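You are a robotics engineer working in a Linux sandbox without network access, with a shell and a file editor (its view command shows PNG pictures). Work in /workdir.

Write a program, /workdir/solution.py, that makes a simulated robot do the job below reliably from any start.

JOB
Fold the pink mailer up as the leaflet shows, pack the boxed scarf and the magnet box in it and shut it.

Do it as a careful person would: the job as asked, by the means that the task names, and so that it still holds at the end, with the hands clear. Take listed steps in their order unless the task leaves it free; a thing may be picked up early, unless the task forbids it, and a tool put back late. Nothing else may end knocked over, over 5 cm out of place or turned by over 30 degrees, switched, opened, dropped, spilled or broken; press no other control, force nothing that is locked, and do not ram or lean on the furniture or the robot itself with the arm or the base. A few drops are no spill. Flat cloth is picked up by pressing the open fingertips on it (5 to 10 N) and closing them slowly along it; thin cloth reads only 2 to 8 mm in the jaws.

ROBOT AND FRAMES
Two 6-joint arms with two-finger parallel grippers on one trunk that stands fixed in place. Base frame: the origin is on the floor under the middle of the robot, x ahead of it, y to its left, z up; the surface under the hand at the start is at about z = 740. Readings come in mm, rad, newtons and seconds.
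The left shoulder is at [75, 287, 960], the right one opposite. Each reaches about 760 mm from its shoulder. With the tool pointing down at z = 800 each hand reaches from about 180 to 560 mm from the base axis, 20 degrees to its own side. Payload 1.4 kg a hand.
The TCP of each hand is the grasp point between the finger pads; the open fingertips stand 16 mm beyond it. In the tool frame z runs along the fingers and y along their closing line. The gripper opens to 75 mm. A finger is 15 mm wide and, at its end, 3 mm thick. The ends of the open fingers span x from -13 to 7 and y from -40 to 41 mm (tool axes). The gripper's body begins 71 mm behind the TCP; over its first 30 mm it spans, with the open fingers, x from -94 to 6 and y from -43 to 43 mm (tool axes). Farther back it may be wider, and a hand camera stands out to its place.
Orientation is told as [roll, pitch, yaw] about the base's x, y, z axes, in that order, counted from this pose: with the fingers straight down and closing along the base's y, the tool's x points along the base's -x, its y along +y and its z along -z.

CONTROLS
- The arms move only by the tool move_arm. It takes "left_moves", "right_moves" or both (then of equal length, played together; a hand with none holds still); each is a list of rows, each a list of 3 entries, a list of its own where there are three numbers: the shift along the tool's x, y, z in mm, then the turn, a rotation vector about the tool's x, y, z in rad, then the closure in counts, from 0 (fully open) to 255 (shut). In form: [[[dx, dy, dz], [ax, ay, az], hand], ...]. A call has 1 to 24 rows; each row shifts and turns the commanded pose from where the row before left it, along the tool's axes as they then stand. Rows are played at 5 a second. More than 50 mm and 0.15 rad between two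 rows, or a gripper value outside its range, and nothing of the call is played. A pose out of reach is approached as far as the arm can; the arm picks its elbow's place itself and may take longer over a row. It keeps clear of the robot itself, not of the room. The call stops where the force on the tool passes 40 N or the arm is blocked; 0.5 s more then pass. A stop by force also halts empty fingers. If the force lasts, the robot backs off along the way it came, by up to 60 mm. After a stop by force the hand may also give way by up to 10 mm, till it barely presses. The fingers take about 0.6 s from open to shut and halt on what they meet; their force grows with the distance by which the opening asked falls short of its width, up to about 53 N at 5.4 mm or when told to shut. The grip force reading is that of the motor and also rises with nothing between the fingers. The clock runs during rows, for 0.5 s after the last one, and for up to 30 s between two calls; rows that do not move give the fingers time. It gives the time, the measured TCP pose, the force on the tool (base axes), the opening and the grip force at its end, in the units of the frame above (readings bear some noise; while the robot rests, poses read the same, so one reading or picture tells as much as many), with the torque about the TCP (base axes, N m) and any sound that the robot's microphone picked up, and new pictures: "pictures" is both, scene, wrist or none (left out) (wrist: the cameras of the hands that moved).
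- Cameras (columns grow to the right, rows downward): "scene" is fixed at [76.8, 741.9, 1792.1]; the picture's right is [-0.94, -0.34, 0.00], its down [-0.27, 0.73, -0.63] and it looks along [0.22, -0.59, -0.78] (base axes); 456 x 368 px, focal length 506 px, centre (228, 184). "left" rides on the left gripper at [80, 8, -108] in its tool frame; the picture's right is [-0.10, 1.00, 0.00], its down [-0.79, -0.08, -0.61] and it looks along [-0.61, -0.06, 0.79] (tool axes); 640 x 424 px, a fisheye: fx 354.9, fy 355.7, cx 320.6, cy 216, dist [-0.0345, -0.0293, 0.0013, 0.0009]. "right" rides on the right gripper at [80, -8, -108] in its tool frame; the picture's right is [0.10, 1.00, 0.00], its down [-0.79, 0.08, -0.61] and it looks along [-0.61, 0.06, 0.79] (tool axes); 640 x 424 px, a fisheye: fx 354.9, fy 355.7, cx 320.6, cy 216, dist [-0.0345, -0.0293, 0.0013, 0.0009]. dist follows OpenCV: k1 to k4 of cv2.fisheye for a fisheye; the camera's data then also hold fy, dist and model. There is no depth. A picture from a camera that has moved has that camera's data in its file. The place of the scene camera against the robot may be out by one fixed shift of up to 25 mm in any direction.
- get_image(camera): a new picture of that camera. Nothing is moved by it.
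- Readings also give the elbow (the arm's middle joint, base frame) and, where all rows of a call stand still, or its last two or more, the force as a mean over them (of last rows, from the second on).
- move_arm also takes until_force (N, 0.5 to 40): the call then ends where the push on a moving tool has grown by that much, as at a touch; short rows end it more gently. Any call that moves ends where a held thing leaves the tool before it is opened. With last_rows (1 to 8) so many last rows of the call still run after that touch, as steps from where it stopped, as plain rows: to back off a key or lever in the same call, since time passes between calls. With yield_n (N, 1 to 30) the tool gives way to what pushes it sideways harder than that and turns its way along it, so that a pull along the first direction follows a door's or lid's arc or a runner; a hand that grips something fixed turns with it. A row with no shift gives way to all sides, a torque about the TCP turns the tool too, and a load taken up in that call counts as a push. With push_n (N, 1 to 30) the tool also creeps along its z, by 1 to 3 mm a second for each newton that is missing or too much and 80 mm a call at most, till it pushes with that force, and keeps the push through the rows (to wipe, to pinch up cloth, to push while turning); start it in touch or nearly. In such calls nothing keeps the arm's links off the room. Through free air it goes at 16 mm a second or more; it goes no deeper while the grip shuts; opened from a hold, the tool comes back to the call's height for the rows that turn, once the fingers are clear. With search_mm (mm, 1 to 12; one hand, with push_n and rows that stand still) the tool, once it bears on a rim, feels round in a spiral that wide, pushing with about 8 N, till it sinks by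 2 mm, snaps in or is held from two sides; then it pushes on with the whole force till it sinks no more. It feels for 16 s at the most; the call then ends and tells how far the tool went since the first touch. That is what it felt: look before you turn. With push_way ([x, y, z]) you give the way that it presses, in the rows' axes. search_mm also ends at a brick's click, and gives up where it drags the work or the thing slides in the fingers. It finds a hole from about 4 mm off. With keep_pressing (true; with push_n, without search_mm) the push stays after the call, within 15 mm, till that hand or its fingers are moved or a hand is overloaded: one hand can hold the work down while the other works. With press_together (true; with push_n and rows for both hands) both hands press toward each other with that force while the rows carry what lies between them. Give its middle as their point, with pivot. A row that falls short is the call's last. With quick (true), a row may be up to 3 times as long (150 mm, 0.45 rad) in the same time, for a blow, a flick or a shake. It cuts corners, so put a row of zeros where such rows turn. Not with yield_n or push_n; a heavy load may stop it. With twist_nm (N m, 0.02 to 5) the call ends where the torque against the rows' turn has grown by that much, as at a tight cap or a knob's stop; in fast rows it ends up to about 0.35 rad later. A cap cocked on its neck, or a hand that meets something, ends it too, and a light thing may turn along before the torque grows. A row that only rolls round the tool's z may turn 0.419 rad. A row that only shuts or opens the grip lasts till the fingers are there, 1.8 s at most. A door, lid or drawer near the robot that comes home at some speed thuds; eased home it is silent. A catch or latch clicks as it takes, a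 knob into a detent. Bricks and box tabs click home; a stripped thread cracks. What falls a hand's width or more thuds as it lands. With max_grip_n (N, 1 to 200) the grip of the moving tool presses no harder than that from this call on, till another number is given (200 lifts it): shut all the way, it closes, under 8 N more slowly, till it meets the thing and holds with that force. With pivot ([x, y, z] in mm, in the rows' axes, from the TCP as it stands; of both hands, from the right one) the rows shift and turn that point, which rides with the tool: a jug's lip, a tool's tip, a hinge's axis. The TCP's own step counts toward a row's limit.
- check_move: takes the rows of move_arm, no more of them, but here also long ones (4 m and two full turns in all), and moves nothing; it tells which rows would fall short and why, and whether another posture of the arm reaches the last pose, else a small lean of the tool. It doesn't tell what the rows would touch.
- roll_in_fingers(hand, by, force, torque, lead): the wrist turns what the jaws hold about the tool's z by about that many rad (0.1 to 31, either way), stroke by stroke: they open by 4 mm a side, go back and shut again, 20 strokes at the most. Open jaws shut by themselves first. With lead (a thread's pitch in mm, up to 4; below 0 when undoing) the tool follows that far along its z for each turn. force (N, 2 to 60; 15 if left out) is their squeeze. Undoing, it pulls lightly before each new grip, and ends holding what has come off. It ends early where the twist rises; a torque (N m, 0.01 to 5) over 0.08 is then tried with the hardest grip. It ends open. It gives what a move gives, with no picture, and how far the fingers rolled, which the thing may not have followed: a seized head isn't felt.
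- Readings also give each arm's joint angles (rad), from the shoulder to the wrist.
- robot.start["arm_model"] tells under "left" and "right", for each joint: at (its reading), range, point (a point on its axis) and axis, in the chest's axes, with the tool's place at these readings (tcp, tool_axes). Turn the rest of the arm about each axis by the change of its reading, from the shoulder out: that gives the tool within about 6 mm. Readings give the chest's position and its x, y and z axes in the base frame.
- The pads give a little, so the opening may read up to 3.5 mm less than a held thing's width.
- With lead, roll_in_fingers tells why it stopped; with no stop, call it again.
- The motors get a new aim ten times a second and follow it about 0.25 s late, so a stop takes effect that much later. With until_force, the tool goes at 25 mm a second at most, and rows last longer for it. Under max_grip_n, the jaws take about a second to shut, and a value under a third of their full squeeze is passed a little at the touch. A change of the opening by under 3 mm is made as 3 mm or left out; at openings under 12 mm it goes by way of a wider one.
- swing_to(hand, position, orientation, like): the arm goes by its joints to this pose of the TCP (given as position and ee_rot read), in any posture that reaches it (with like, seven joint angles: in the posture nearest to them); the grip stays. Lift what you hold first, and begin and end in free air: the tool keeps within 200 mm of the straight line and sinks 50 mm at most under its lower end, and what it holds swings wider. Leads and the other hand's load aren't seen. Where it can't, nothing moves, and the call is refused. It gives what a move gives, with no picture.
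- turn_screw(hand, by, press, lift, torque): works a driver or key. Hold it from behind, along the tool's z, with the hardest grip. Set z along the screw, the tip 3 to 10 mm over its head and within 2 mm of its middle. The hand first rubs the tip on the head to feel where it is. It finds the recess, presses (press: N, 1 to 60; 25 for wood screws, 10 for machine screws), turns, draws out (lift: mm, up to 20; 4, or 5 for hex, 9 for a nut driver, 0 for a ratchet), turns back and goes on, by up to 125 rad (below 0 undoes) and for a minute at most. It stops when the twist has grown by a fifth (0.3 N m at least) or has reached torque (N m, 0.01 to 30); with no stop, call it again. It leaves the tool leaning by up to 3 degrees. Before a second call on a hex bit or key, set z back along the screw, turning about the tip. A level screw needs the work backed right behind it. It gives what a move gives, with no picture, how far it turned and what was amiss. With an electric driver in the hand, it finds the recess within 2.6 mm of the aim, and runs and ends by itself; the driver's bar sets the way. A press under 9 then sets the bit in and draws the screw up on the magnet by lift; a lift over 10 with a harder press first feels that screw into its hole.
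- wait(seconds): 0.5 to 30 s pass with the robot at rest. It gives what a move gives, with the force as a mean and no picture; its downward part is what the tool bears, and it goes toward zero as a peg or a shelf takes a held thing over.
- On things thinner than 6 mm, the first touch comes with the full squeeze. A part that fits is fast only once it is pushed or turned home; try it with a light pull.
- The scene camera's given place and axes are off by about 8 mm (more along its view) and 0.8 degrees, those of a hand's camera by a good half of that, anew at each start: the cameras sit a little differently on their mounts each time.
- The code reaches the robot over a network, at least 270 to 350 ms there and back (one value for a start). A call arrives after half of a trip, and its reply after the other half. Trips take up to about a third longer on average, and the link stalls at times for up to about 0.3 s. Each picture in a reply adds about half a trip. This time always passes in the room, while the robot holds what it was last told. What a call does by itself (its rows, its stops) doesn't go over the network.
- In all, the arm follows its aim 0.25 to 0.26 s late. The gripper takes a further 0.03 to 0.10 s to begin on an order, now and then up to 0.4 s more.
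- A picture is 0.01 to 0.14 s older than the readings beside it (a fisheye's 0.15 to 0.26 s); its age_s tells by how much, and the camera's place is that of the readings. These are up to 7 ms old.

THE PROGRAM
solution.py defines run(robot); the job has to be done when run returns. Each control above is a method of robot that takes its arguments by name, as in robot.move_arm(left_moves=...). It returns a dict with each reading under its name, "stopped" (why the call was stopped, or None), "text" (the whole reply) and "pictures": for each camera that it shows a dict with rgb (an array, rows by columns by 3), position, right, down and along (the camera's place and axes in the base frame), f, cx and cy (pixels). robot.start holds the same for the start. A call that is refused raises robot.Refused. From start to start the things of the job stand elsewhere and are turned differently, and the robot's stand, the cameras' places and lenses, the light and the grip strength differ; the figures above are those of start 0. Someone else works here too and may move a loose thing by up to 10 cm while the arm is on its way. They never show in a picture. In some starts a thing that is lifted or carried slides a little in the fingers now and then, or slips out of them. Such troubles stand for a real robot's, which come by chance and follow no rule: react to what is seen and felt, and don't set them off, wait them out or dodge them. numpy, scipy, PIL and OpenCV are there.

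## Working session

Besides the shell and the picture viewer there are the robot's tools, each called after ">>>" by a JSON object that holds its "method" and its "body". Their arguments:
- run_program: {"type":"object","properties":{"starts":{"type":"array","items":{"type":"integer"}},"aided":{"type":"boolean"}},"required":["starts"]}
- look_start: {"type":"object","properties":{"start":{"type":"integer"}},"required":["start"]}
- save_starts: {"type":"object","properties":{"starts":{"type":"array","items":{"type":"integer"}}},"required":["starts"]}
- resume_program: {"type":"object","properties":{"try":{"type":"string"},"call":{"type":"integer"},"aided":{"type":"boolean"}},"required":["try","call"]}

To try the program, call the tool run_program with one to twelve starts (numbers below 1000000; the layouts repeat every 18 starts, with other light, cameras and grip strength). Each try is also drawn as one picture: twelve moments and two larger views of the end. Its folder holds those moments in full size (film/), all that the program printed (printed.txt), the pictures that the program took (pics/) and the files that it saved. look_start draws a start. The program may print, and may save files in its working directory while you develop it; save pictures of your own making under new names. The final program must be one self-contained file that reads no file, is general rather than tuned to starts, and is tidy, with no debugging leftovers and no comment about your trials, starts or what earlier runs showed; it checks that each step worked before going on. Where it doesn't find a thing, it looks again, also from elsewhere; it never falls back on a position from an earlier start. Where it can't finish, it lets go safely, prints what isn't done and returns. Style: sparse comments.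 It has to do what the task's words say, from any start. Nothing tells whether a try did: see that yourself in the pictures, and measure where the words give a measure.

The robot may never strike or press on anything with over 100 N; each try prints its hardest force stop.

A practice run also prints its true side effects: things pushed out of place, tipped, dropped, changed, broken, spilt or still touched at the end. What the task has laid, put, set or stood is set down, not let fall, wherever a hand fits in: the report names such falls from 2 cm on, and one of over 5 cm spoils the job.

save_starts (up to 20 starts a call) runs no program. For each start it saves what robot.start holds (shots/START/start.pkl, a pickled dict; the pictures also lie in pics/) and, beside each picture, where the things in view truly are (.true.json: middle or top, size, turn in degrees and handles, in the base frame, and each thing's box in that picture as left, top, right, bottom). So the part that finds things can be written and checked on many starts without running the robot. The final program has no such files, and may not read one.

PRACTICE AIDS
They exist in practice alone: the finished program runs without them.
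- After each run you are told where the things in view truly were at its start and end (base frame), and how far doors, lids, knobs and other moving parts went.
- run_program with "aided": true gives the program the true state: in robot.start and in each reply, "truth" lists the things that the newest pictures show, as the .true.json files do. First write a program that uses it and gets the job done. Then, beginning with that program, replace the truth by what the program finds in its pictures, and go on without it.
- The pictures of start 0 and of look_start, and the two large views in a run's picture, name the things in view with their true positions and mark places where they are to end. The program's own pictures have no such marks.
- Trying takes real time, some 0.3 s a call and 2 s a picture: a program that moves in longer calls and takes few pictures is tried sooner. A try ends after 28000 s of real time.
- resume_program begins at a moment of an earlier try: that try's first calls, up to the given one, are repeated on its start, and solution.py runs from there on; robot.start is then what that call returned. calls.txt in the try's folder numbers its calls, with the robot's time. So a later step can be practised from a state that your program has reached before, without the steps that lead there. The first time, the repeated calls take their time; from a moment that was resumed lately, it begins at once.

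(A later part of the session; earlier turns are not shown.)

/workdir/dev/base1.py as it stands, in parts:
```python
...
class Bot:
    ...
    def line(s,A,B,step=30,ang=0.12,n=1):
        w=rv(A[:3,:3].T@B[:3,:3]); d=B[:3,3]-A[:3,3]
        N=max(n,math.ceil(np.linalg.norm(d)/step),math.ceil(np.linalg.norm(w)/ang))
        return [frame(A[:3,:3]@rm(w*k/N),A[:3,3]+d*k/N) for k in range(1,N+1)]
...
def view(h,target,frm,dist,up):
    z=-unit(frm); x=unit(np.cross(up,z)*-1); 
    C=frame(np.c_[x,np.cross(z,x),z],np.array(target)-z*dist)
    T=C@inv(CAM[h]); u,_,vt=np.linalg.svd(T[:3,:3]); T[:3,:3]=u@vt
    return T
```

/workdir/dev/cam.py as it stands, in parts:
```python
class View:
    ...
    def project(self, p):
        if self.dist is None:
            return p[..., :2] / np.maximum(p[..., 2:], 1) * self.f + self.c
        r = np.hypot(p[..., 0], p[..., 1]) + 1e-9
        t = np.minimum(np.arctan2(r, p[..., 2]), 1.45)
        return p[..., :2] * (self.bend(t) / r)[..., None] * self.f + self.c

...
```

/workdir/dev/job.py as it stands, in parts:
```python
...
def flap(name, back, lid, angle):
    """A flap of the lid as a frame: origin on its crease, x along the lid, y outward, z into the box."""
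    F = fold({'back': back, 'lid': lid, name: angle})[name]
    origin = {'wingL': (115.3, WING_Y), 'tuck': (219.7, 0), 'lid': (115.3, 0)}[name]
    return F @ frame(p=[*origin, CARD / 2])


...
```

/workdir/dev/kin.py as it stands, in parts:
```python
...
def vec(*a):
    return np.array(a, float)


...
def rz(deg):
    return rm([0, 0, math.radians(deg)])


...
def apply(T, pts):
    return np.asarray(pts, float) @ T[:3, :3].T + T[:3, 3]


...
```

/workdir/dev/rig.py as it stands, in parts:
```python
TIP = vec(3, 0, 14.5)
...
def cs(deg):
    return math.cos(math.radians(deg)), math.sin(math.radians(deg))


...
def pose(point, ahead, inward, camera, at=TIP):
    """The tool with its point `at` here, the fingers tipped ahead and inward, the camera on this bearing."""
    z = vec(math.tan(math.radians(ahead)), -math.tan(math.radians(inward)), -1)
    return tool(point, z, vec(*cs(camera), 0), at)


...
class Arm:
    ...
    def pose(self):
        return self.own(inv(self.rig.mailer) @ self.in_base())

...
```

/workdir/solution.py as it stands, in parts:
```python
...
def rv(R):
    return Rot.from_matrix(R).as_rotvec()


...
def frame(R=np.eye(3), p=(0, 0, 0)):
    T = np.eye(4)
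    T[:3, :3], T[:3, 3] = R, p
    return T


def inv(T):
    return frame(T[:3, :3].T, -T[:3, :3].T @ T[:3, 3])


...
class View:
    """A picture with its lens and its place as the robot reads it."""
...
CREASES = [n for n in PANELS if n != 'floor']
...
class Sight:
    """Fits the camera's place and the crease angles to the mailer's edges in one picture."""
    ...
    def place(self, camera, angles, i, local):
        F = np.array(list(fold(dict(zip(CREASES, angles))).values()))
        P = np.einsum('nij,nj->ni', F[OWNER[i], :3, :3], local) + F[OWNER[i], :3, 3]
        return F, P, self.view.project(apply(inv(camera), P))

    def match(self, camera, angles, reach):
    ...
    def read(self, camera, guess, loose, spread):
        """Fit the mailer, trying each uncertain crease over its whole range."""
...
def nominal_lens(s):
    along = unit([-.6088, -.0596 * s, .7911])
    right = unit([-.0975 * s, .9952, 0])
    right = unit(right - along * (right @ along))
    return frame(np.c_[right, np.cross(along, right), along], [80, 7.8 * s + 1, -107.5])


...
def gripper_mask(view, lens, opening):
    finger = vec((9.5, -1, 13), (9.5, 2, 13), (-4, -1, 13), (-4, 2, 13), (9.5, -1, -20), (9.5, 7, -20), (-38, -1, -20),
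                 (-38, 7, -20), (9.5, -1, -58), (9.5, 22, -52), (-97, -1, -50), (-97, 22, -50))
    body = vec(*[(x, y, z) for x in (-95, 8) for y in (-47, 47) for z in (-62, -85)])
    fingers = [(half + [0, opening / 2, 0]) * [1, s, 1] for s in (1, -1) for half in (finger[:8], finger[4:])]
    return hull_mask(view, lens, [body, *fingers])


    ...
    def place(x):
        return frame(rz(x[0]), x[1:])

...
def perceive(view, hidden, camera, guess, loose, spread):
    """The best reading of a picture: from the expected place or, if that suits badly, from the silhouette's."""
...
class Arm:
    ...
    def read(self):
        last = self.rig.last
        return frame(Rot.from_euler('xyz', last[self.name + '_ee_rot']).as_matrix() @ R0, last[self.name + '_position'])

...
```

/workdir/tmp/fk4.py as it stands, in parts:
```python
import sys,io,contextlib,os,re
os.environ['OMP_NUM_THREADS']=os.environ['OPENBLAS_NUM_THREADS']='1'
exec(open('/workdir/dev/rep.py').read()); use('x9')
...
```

View /workdir/tmp/packed.png

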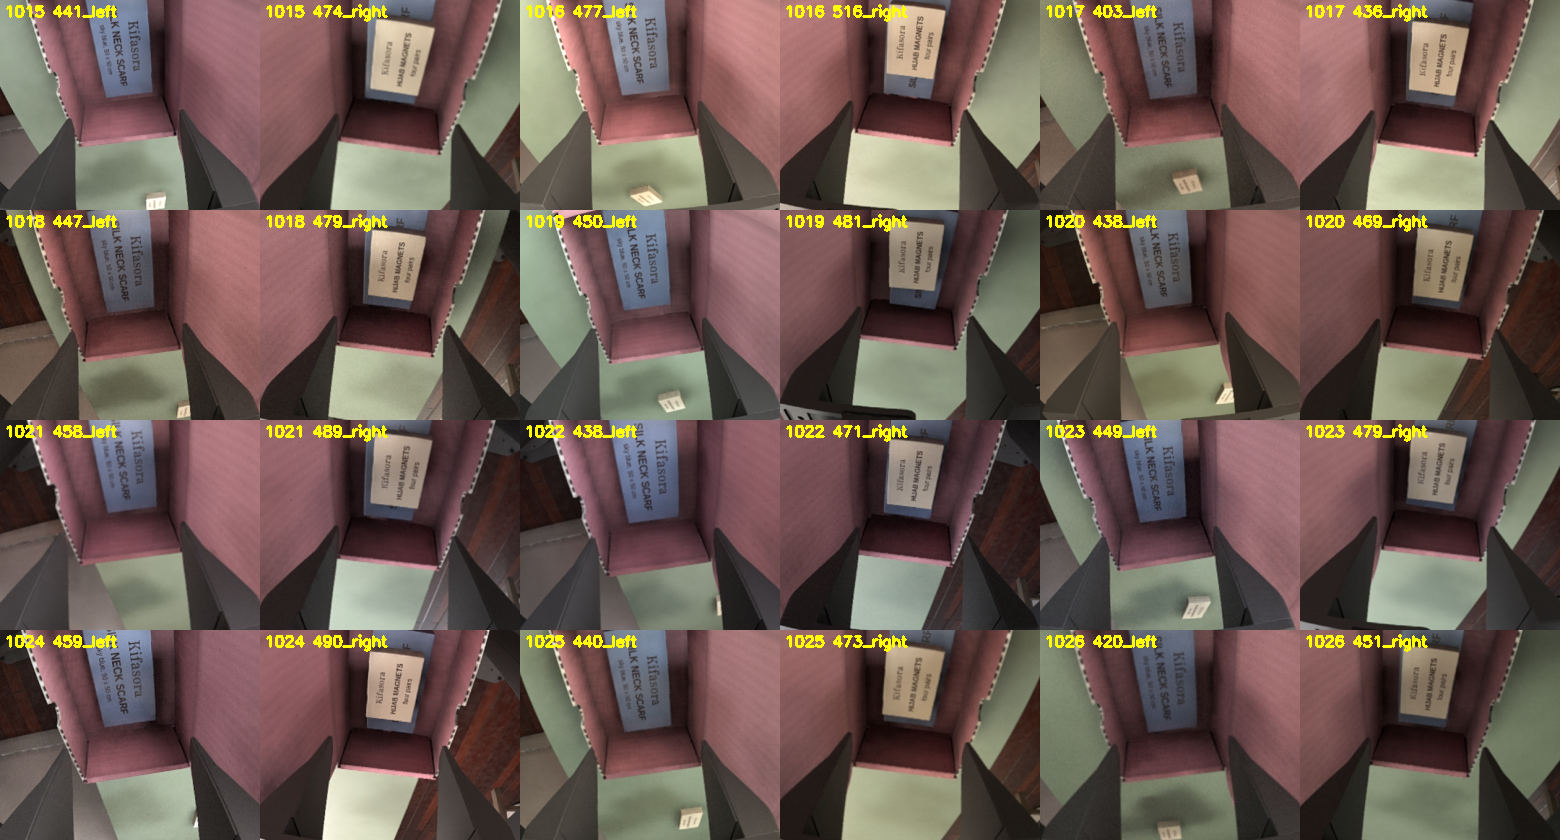

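```bash
cd /workdir; cat > tmp/cs.py <<'EOF'
import sys,glob,cv2,numpy as np,os
d,a,b=sys.argv[1],int(sys.argv[2]),int(sys.argv[3]); W=int(os.environ.get('C',6)); w=1560//W
fs=[f for f in sorted(glob.glob(f'/workdir/runs/{d}/pics/*.png')) if a<=int(os.path.basename(f).split('_')[0])<=b]
T=[]
for f in fs:
    im=cv2.resize(cv2.imread(f),(w,w*2//3),interpolation=cv2.INTER_AREA); cv2.putText(im,os.path.basename(f)[:-4],(4,16),0,.5,(0,255,255),2); T.append(im)
while len(T)%W: T.append(T[0]*0)
cv2.imwrite('/workdir/tmp/cs.png',np.vstack([np.hstack(T[i:i+W]) for i in range(0,len(T),W)])); print(len(fs))
EOF
python tmp/cs.py 049_start1016 8 135; sed -n 1,135p runs/049_start1016/calls.txt | awk '{printf "%s:%s%s ", $1, $2, substr($4,1,1)}'
```

```text
21
1:0.2g 2:0.7g 3:1.3g 4:4.4m 5:4.7g 6:5.2g 7:7.6m 8:8.0g 9:8.5g 10:9.2g 11:10.0g 12:12.6m 13:17.8m 14:18.2g 15:20.0m 16:21.6m 17:23.3m 18:25.4m 19:27.0m 20:29.0m 21:31.9m 22:33.4m 23:34.8m 24:35.2g 25:37.0m 26:38.7m 27:39.9m 28:41.8m 29:44.0m 30:45.2m 31:47.5m 32:50.8m 33:52.6m 34:53.0g 35:57.0m 36:58.8m 37:59.2g 38:61.6m 39:62.9m 40:67.3m 41:67.6g 42:69.6m 43:71.1m 44:72.7m 45:74.8m 46:78.8m 47:79.1g 48:82.0m 49:83.7m 50:84.9m 51:86.7m 52:89.0m 53:90.5m 54:91.7m 55:93.9m 56:97.0m 57:98.9m 58:99.2g 59:103.1m 60:103.5g 61:107.1g 62:107.7g 63:108.2g 64:110.5m 65:110.9g 66:116.7m 67:118.5m 68:118.9g 69:122.1m 70:123.4m 71:127.8m 72:128.2g 73:130.3m 74:131.8m 75:133.5m 76:135.5m 77:138.6m 78:138.9g 79:141.5m 80:143.0m 81:144.7m 82:147.0m 83:149.2m 84:152.6m 85:155.0m 86:155.4g 87:158.9m 88:160.7m 89:163.1m 90:163.4g 91:167.6m 92:169.4m 93:170.8m 94:172.3m 95:174.0m 96:175.3m 97:176.8m 98:178.2m 99:180.7m 100:183.8m 101:186.2m 102:187.5m 103:190.5m 104:192.0m 105:194.2m 106:197.4m 107:199.9m 108:202.9m 109:205.2m 110:216.0w 111:220.5m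 112:221.9m 113:223.4m 114:223.8g 115:226.8m 116:230.2m 117:235.2m 118:235.6g 119:237.8m 120:239.3m 121:240.9m 122:242.9m 123:246.0m 124:246.3g 125:249.4m 126:250.9m 127:252.3m 128:253.6m 129:255.8m 130:257.9m 131:261.1m 132:262.6m 133:262.9g 134:266.6m 135:268.3m 
```

View /workdir/tmp/cs.png

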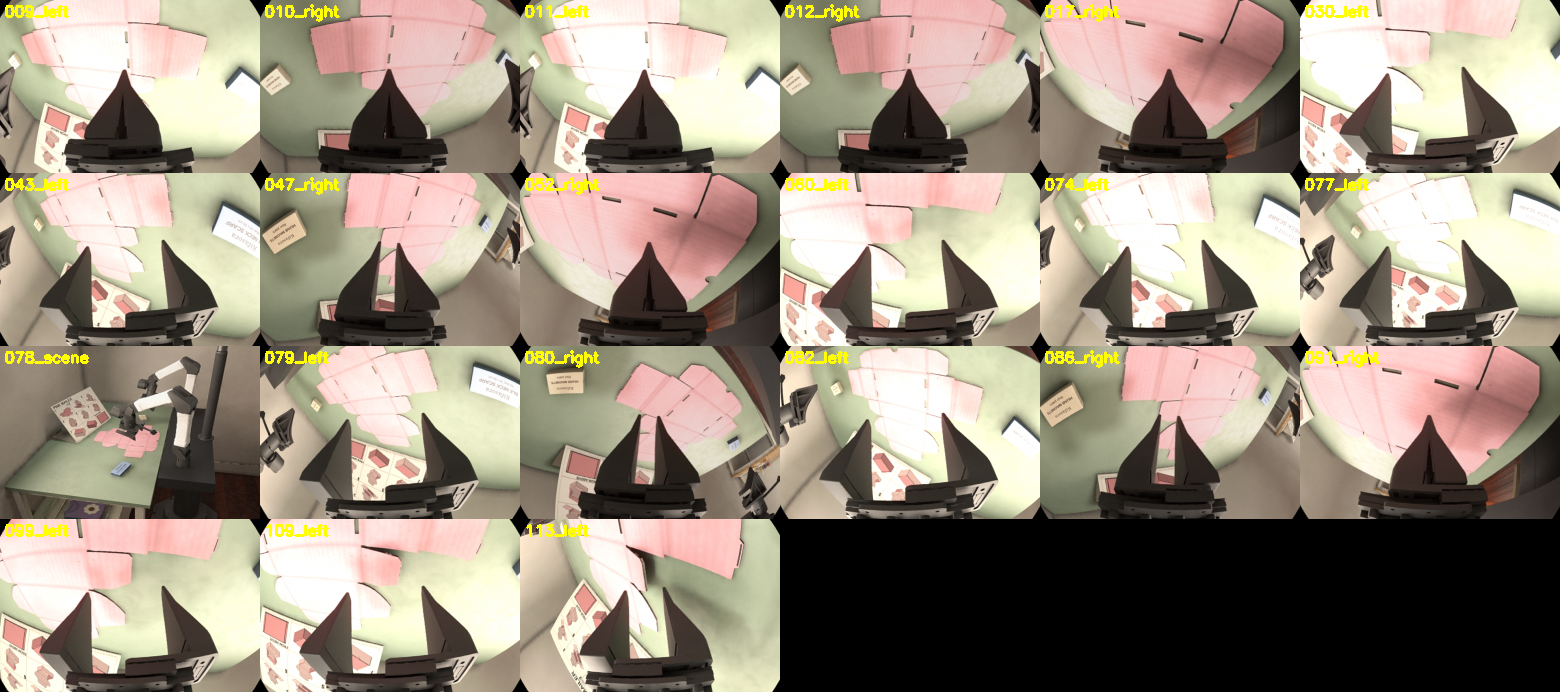

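```bash
cd /workdir; cat > tmp/gl.py <<'EOF'
import sys,glob,json,cv2,numpy as np,os
sys.dont_write_bytecode=True
exec(open(os.environ.get('SRC','/workdir/solution.py')).read())
def load(d,n):
    f=glob.glob(f'/workdir/runs/{d}/pics/{n:03d}_*.png')[0]; j=json.load(open(f[:-3]+'json')); j['rgb']=cv2.imread(f)[...,::-1].copy(); return View(j)
def overlay(view,fit,k=1.2):
    im=cv2.resize(view.rgb[...,::-1],None,fx=k,fy=k); S=Sight(view)
    i,local,n,found,off,w,shown=S.match(fit['camera'],fit['angles'],3); at=S.place(fit['camera'],fit['angles'],i,local)[2]
    for p,o,a,b in zip((at+.5)*k-.5,off,w,shown):
        c=(255,0,0) if a>0 and abs(o)<1.3 else (0,0,255) if b>0 else (160,160,160)
        cv2.circle(im,(int(p[0]*16),int(p[1]*16)),24,c,-1,cv2.LINE_AA,4)
    return im
if __name__=='__main__':
    M=frame(p=(331,-80,740)); T=[]
    for n,o in ((30,75),(60,75),(74,75),(77,75),(99,75),(109,75)):
        v=load('049_start1016',n); cam=inv(M)@v.pose
        fit=perceive(v,gripper_mask(v,nominal_lens(1),o),cam,np.zeros(len(CREASES)),15,np.ones(len(CREASES))*2)
        print(n,fit['hits'].sum(),fit['shown'].sum(),round(fit['score'],1),(fit['camera'][:3,3]-cam[:3,3]).round(1),np.degrees(rv(fit['camera'][:3,:3]@cam[:3,:3].T)).round(1))
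        T.append(overlay(v,fit))
    cv2.imwrite('/workdir/tmp/cs.png',np.vstack([np.hstack(T[:2]),np.hstack(T[2:4])]))
EOF
python tmp/gl.py
```

```text
30 76.0 220.0 -18.4 [-3.1  8.5  2.2] [ 0.   0.4 -0.4]
60 95.0 213.5 13.6 [-2.9  8.3  2.1] [-0.2  0.5 -0.3]
74 140.5 392.0 -21.9 [-3.6  6.5 -0.4] [-0.5 -0.5 -0.4]
77 124.0 444.5 -82.3 [-1.2  4.8 -5.9] [-1.  -0.3 -0.1]
99 130.5 213.5 73.6 [-4.2  7.4  2.3] [-0.2  0.4 -0.4]
109 77.0 240.5 -25.5 [-9.8  7.3  0.7] [0.2 0.4 0.8]
```

View /workdir/tmp/cs.png

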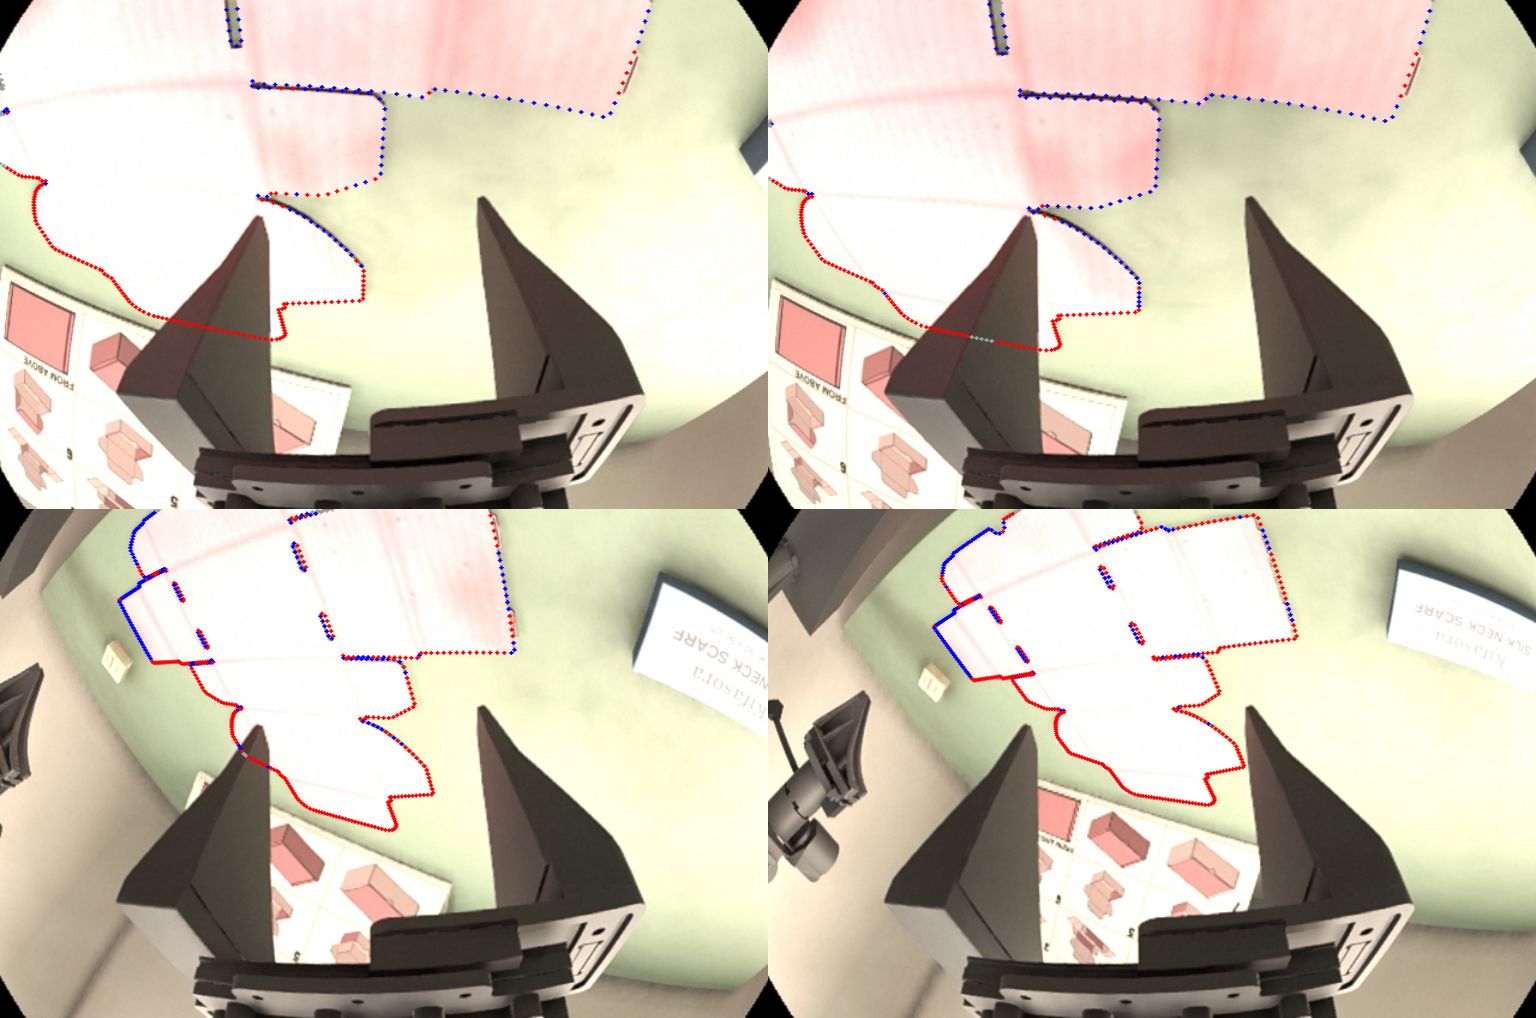

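```bash
cd /workdir; ls runs/049_start1015/pics | grep png | sed -n '75,140p' | tr '\n' ' '; python - <<'EOF'
import json,glob
L=[l.split() for l in open('/workdir/runs/049_start1015/calls.txt')]
g=[l for l in L if l[3]=='get_image']; fs=sorted(glob.glob('/workdir/runs/049_start1015/pics/*.png'))[3:]
print(len(g),len(fs))
print(' '.join(f"{f.split('/')[-1][:-4]}@{l[0]}/{float(l[1]):.0f}" for f,l in list(zip(fs,g))[78:]))
EOF
python tmp/cs.py 049_start1015 590 1000
```

```text
424_left.png 426_left.png 428_left.png 430_left.png 431_left.png 440_left.png 441_left.png 445_right.png 449_right.png 451_right.png 456_right.png 458_right.png 460_right.png 462_right.png 463_right.png 473_right.png 474_right.png 481_right.png 492_left.png 494_left.png 502_left.png 504_left.png 513_left.png 516_left.png 526_right.png 528_right.png 535_right.png 537_right.png 547_right.png 549_right.png 556_right.png 563_left.png 571_right.png 589_left.png 602_left.png 616_left.png 628_right.png 633_left.png 645_right.png 647_right.png 665_left.png 678_left.png 691_left.png 705_right.png 709_left.png 722_right.png 725_right.png 742_left.png 755_left.png 769_left.png 781_right.png 785_left.png 798_right.png 800_right.png 817_left.png 830_left.png 844_left.png 864_right.png 129 129
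445_right@393/820 449_right@396/826 451_right@398/828 456_right@403/837 458_right@405/839 460_right@407/843 462_right@409/847 463_right@410/848 473_right@420/864 474_right@421/865 481_right@427/876 492_left@438/894 494_left@440/900 502_left@447/919 504_left@449/923 513_left@458/946 516_left@461/951 526_right@470/965 528_right@472/970 535_right@479/989 537_right@481/994 547_right@490/1017 549_right@492/1022 556_right@499/1038 563_left@506/1053 571_right@514/1067 589_left@531/1098 602_left@544/1125 616_left@557/1151 628_right@569/1183 633_left@573/1194 645_right@585/1225 647_right@587/1232 665_left@604/1263 678_left@617/1288 691_left@630/1314 705_right@643/1347 709_left@647/1359 722_right@660/1392 725_right@662/1399 742_left@679/1430 755_left@692/1455 769_left@705/1480 781_right@717/1512 785_left@721/1522 798_right@733/1554 800_right@735/1560 817_left@752/1591 830_left@765/1615 844_left@778/1639 864_right@798/1693
24
```

View /workdir/tmp/cs.png

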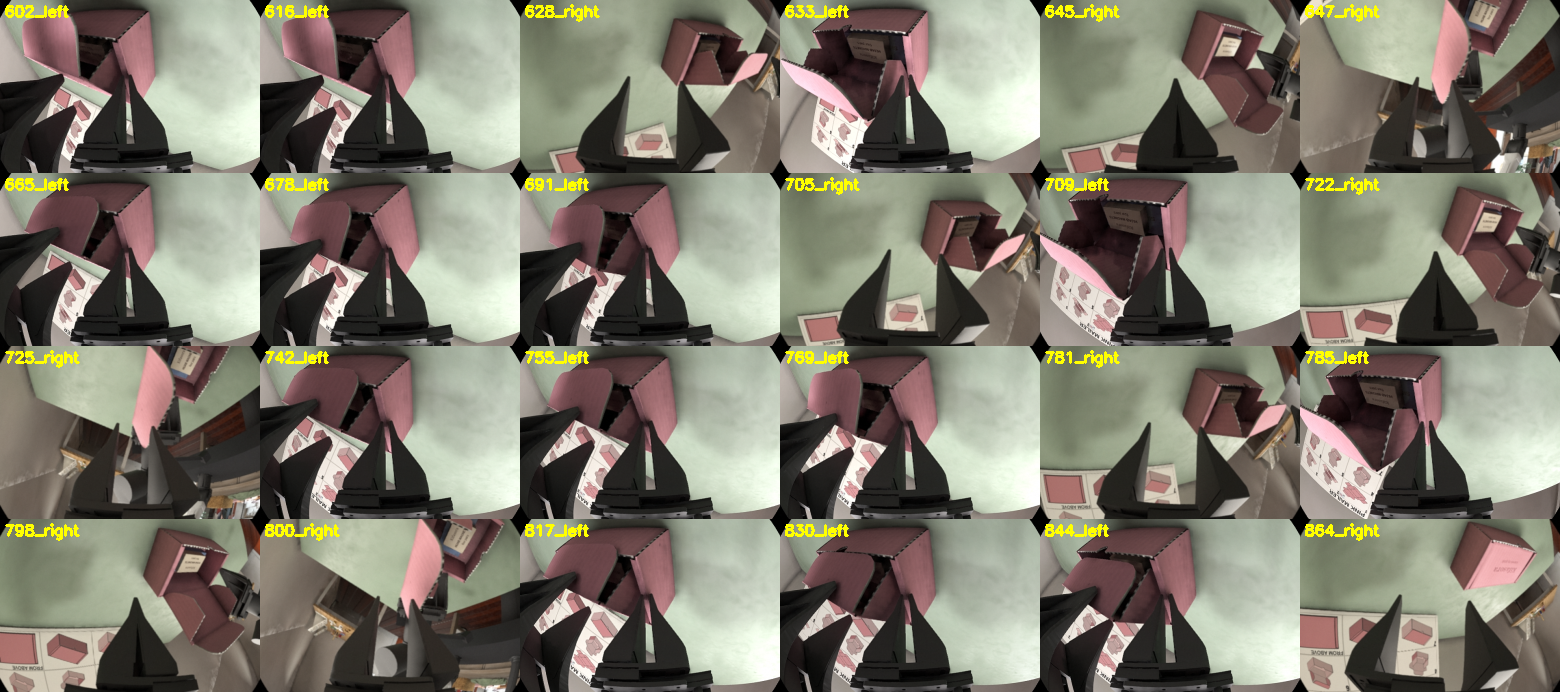

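```bash
cd /workdir; cat > tmp/tk.py <<'EOF'
import sys,glob,json,cv2,numpy as np,os
T=[]
def tile(f,t):
    im=cv2.imread(f); im=cv2.resize(im,(390,258),interpolation=cv2.INTER_AREA); im=(255*(im/255.)**.75).astype('uint8'); cv2.putText(im,t,(4,16),0,.55,(0,255,255),2); return im
for d in sorted(glob.glob('/workdir/runs/049_*')):
    fs=sorted(glob.glob(d+'/pics/*.png')); L=[l.split() for l in open(d+'/calls.txt')]; g=[l for l in L if l[3]=='get_image']
    tail=list(zip(fs[3:],g))[-8:]
    print(d[-4:],' '.join(f"{f.split('/')[-1][:-4]}@{l[0]}" for f,l in tail))
    if '1015' not in d: T.append(tile(fs[-2],d[-4:]+' '+fs[-2].split('/')[-1][:-4]))
for n in (589,602,665,830,844): f=glob.glob(f'/workdir/runs/049_start1015/pics/{n}_*.png')[0]; T.append(tile(f,f'1015 {n}'))
cv2.imwrite('/workdir/tmp/cs.png',np.vstack([np.hstack(T[i:i+4]) for i in range(0,len(T),4)]))
EOF
python tmp/tk.py
```

```text
1015 781_right@717 785_left@721 798_right@733 800_right@735 817_left@752 830_left@765 844_left@778 864_right@798
1016 579_right@521 588_right@530 590_right@532 597_right@539 605_left@546 613_right@554 630_left@571 652_right@592
1017 499_left@445 508_left@454 510_left@456 518_left@463 525_right@470 534_left@479 552_right@496 574_left@517
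1018 542_right@487 551_right@496 553_right@498 561_right@505 568_left@512 577_right@521 594_left@537 618_right@560
1019 544_right@489 553_right@498 555_right@500 563_right@507 570_left@514 579_right@523 597_left@540 619_right@561
1020 532_right@476 541_right@485 543_right@487 551_right@494 558_left@501 566_right@509 583_left@525 605_right@546
1021 552_left@496 561_left@505 563_left@507 570_left@514 578_right@521 587_left@530 603_right@546 627_left@569
1022 569_right@512 584_left@527 606_right@548 610_left@552 624_right@565 626_right@567 640_left@581 662_right@602
1023 542_left@486 551_left@495 553_left@497 561_left@504 568_right@511 576_left@519 594_right@536 616_left@557
1024 553_right@496 562_right@505 564_right@507 571_right@514 579_left@521 588_right@530 605_left@547 626_right@567
1025 536_left@481 545_left@490 547_left@492 555_left@499 562_right@506 571_left@515 587_right@530 609_left@551
1026 514_right@459 523_right@468 525_right@470 533_right@477 540_left@484 548_right@492 566_left@509 588_right@530
```

View /workdir/tmp/cs.png

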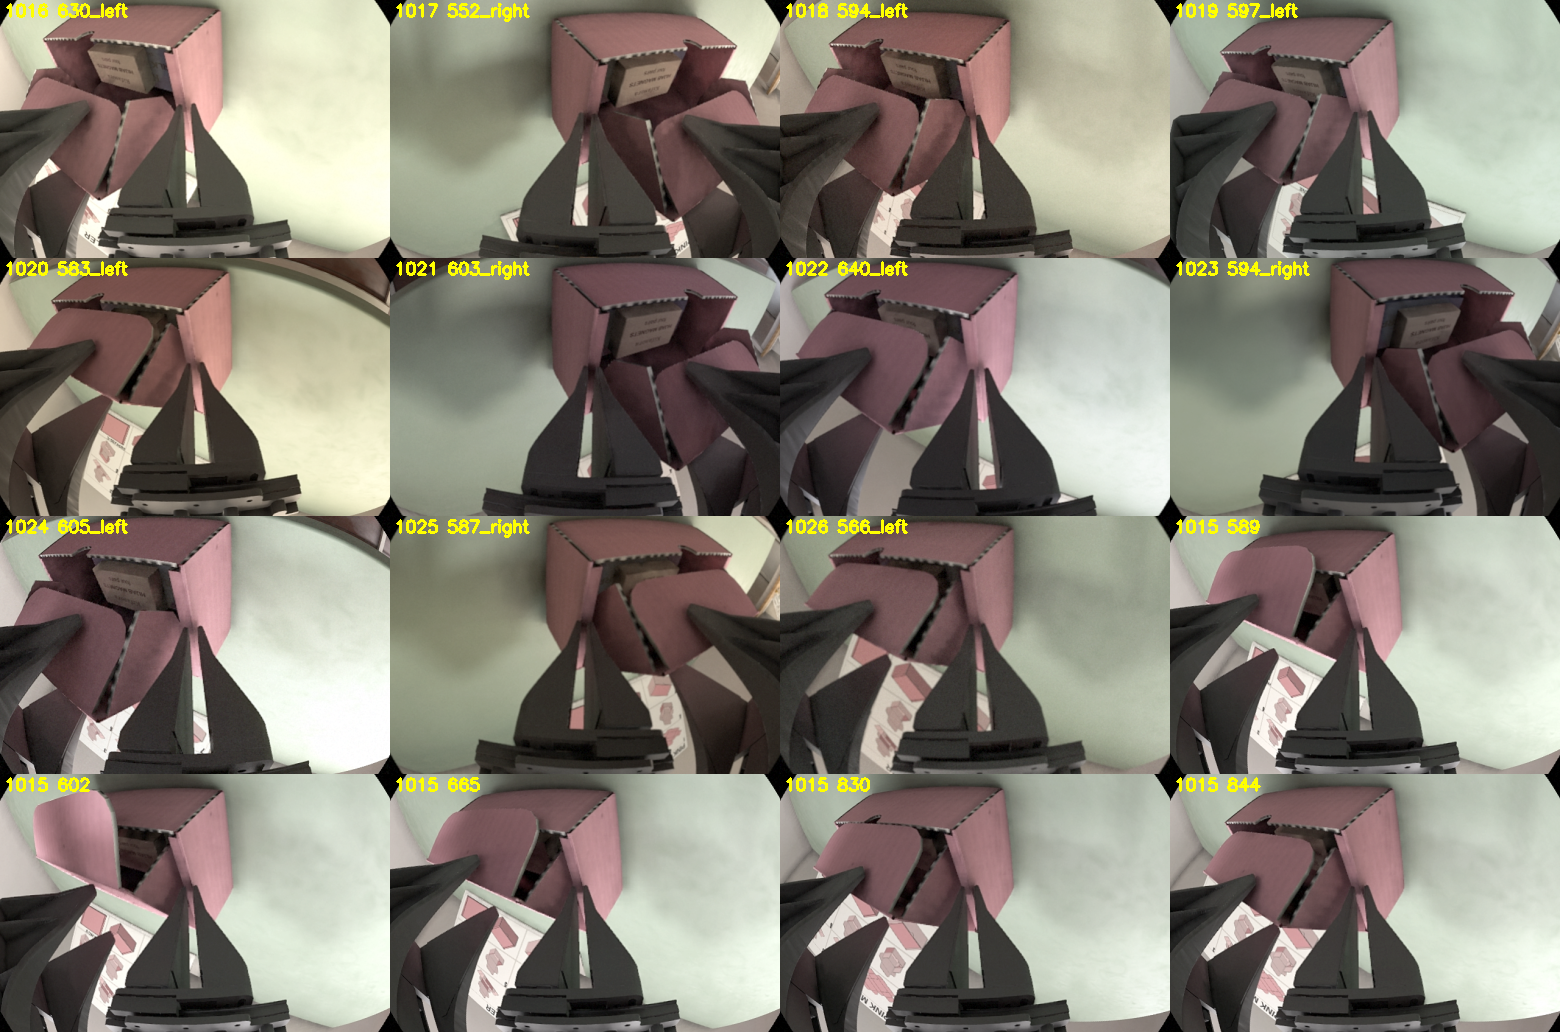

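```bash
cd /workdir; ls -l --time-style=+%H:%M runs/049_*/printed.txt | awk '{printf "%s %s; ", $6, substr($7,15,4)}'; echo; cat > tmp/tk2.py <<'EOF'
import os; os.environ['OMP_NUM_THREADS']=os.environ['OPENBLAS_NUM_THREADS']='1'
__name__='x'; exec(open('/workdir/tmp/gl.py').read()); __name__='__main__'
np.set_printoptions(precision=1,suppress=True)
BASE=dict.fromkeys(CREASES,90.); BASE.update(topL=87,topR=87,innerL=93,innerR=93,wingL=94,wingR=94,front=89,back=89)
def one(t):
    d,n,x,y,yaw=t; v=load('049_start'+str(d),n); s=1 if 'left' in glob.glob(f'/workdir/runs/049_start{d}/pics/{n}_*.png')[0] else -1
    M=frame(rz(yaw),(x,y,740)); cam=inv(M)@v.pose; sp=np.array([8 if c in('lid','tuck') else 2 for c in CREASES],float)
    fit=max((perceive(v,gripper_mask(v,nominal_lens(s),6),cam,vec(*{**BASE,'lid':a,'tuck':b}.values()),20,sp) for a,b in ((50,114),(58,88),(60,58),(35,125))),key=lambda f:f['score'])
    B=v.pose@inv(fit['camera']); A=dict(zip(CREASES,fit['angles'])); im=overlay(v,fit,1.2)
    P=apply(flap('tuck',89,48,116),(40.4,32*s,-1.5)); q=v.project(apply(inv(fit['camera']),P))*1.2
    cv2.drawMarker(im,tuple(int(k) for k in q),(0,255,255),0,14,2)
    for dd,c in (((10,0,0),(0,255,0)),((0,0,10),(255,255,0))): cv2.line(im,tuple(int(k) for k in q),tuple(int(k) for k in v.project(apply(inv(fit['camera']),P+dd))*1.2),c,1)
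    im=(255*(im/255.)**.75).astype('uint8'); im=im[:400,:390] if s>0 else im[:400,-390:]; im=im.copy(); cv2.putText(im,f'{d} {n}',(4,16),0,.55,(0,255,255),2)
    c=apply(B,(0,0,0))
    return im,f"{d} {n} lid {A['lid']:.0f} tuck {A['tuck']:.0f} back {A['back']:.0f} box {c} yaw {math.degrees(math.atan2(B[1,0],B[0,0])):.1f} pitch {math.degrees(B[2,0]):.1f} roll {math.degrees(B[2,1]):.1f} hits {fit['hits'].sum():.0f}/{fit['shown'].sum():.0f} hand {(fit['camera']@inv(nominal_lens(s)))@np.r_[TIP,1]}"
import multiprocessing as mp
J=eval(sys.argv[1])
with mp.get_context('fork').Pool(2) as P: R=P.map(one,J)
for _,t in R: print(t)
T=[r[0] for r in R]
while len(T)%4: T.append(T[0]*0)
cv2.imwrite('/workdir/tmp/cs.png',np.vstack([np.hstack(T[i:i+4]) for i in range(0,len(T),4)]))
EOF
time python tmp/tk2.py "[(1015,589,395,0,0),(1015,602,400,0,3),(1015,665,420,-10,8),(1015,678,425,-10,10),(1015,691,430,-10,10),(1015,844,470,-30,20),(1022,584,395,-5,0),(1022,640,400,-15,-4),(1020,583,395,-8,2),(1026,566,400,-4,1),(1018,594,393,-7,-2),(1024,605,399,-6,1)]"
```

```text
15:07 1015; 14:49 1016; 14:45 1017; 14:48 1018; 14:48 1019; 14:46 1020; 14:49 1021; 14:51 1022; 14:49 1023; 14:48 1024; 14:48 1025; 14:45 1026; 
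1015 589 lid 69 tuck 80 back 88 box [411.1 -14.  740.9] yaw 5.6 pitch -0.6 roll -0.7 hits 106/116 hand [-12.8  90.2  64.7   1. ]
1015 602 lid 68 tuck 54 back 90 box [407.1 -12.9 744.5] yaw 4.9 pitch -2.6 roll 0.4 hits 118/152 hand [-10.6  88.8  58.8   1. ]
1015 665 lid 68 tuck 86 back 87 box [425.8 -21.7 741.7] yaw 9.3 pitch -0.6 roll -0.7 hits 118/140 hand [-13.6  89.9  64.    1. ]
1015 678 lid 67 tuck 82 back 87 box [438.7 -22.5 741. ] yaw 14.7 pitch -1.0 roll -0.7 hits 128/144 hand [-14.   90.3  63.8   1. ]
1015 691 lid 64 tuck 80 back 87 box [439.5 -23.3 741.3] yaw 14.8 pitch -1.0 roll -0.7 hits 128/142 hand [-13.8  90.3  63.5   1. ]
1015 844 lid 60 tuck 110 back 87 box [479.6 -37.4 741.1] yaw 25.9 pitch -0.9 roll -0.8 hits 145/158 hand [-9.9 90.4 62.1  1. ]
1022 584 lid 51 tuck 115 back 90 box [397.8  -3.3 746.1] yaw 1.5 pitch -4.5 roll -1.6 hits 121/125 hand [-4.5 79.9 57.7  1. ]
1022 640 lid 54 tuck 116 back 90 box [396.4  -9.5 746.4] yaw -0.8 pitch -4.9 roll -1.6 hits 118/126 hand [-6.2 81.4 57.4  1. ]
1020 583 lid 58 tuck 112 back 90 box [392.1  -0.1 722.9] yaw 4.5 pitch -4.7 roll 1.7 hits 136/152 hand [-10.3  88.3  67.1   1. ]
1026 566 lid 60 tuck 111 back 89 box [396.9   0.9 731.4] yaw 2.8 pitch -2.8 roll 0.9 hits 108/125 hand [-7.9 85.2 65.8  1. ]
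1018 594 lid 44 tuck 123 back 90 box [398.6  -8.1 737.8] yaw -0.4 pitch -2.3 roll 0.4 hits 174/207 hand [-14.3  87.6  63.    1. ]
1024 605 lid 45 tuck 122 back 90 box [384.2   7.3 735.4] yaw -1.0 pitch -1.9 roll 3.2 hits 166/169 hand [ 0.4 82.7 53.2  1. ]
real	0m9.006s
user	0m17.133s
sys	0m0.147s
```

View /workdir/tmp/cs.png

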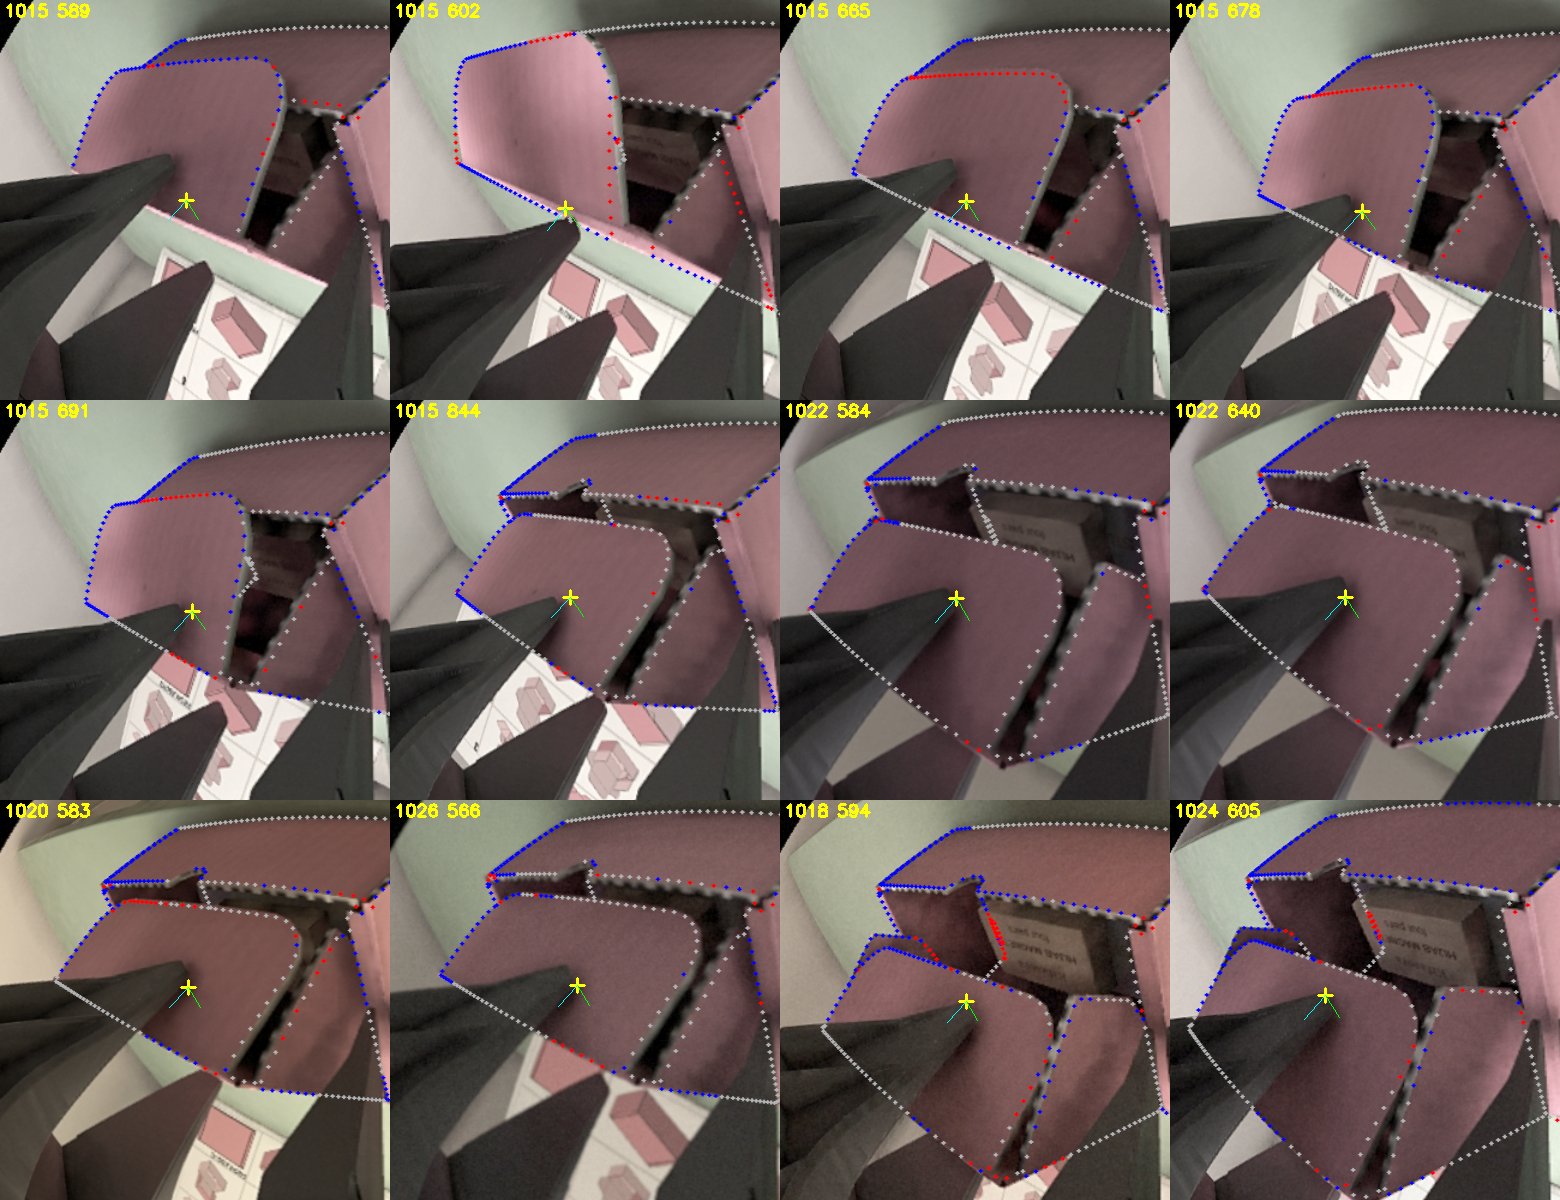

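```bash
cd /workdir; grep -n "rest\|mx\|\bmp\b\|MU\|friction" dev/sim.py | cut -c1-260
```

```text
25:        if par: x+=f'<joint name="{name}" pos="{S([*at,CARD/2])}" axis="{axis[0]} {axis[1]} 0" armature="1e-4" damping="8e-3" range="-2 3.08" frictionloss=".01" solimpfriction="0.999 0.9999 0.001" solreffriction="0.003 1"/>'
30:        J=lambda i,ax:f'<joint name="{h}{i}" axis="{ax}" frictionloss="{KP[i]*DEAD[i]}" damping="{KP[i]*.06}" armature="{.05 if i<3 else .01}" solimpfriction="0.99 0.999 0.001" solreffriction="0.004 1"/>'
45:            for i,H in enumerate(finger_hulls(k)): x+=mesh(H,name=f'{h}_fing{k}_{i}',contype=ct,conaffinity=ca,friction=f'{mu[0]} .003 .0001',condim=4,density=500,rgba='.2 .2 .2 1')
46:            for i,(a,b) in enumerate([(-2,13),(6.5,13),(-9,5),(7.5,5),(-18,-5),(7.5,-5),(-30,-20),(7.5,-20),(-1,-5)]): x+=f'<geom name="{h}_fing{k}_0p{i}" type="sphere" size=".001" pos="{S([a,k*.8,b])}" contype="{ct}" conaffinity="1" friction="{mu[0]} .003 
60:    return mujoco.MjModel.from_xml_string(f'<mujoco><compiler angle="radian"/><option timestep=".001" integrator="implicitfast" cone="elliptic" impratio="10"><flag multiccd="enable"/></option><default><geom friction="{mu[1]} .002 .0001" solref=".004 1" soli
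71:    def __init__(s,at=(431,20),seed=0,mp=.5,mu=(1.2,.45),off=1.5,yaw=0):
72:        s.args=dict(at=at,seed=seed,mp=mp,mu=mu,off=off,yaw=yaw)
78:        s.Mp=mp*1e-3*np.array([LEN[n.rstrip('LR')] for n in CREASES])*r.uniform(.96,1.04,16)
79:        s.z=z=dict(mx=np.zeros(16),rest=np.zeros(16),off={h:np.radians(r.normal(size=6)*off) for h in SIDE},cmd={},g={h:0 for h in SIDE},keep={},lim={h:200 for h in SIDE})
86:        a,qp,ct,eq,t,z=pickle.loads(b); a['mu']=globals().get('MU',a['mu']); s=Sim(**a); s.d.qpos[:]=qp; s.d.ctrl[:]=ct; s.d.eq_active[:len(eq)]=eq; s.d.time=t; s.z=z; s.d.qvel[:]=0; s.tick(); s.start=s.reply(); return s
102:        z['rest']=np.clip(z['rest'],th-Y,th+Y); M=s.Mp*np.interp(abs(th),[0,10,20],[.7,.9,1])
103:        s.m.jnt_stiffness[s.cj]=M*.9/np.radians(Y); s.m.qpos_spring[s.ca]=np.radians(z['rest']); s.m.dof_frictionloss[s.m.jnt_dofadr[s.cj]]=M*.1
```

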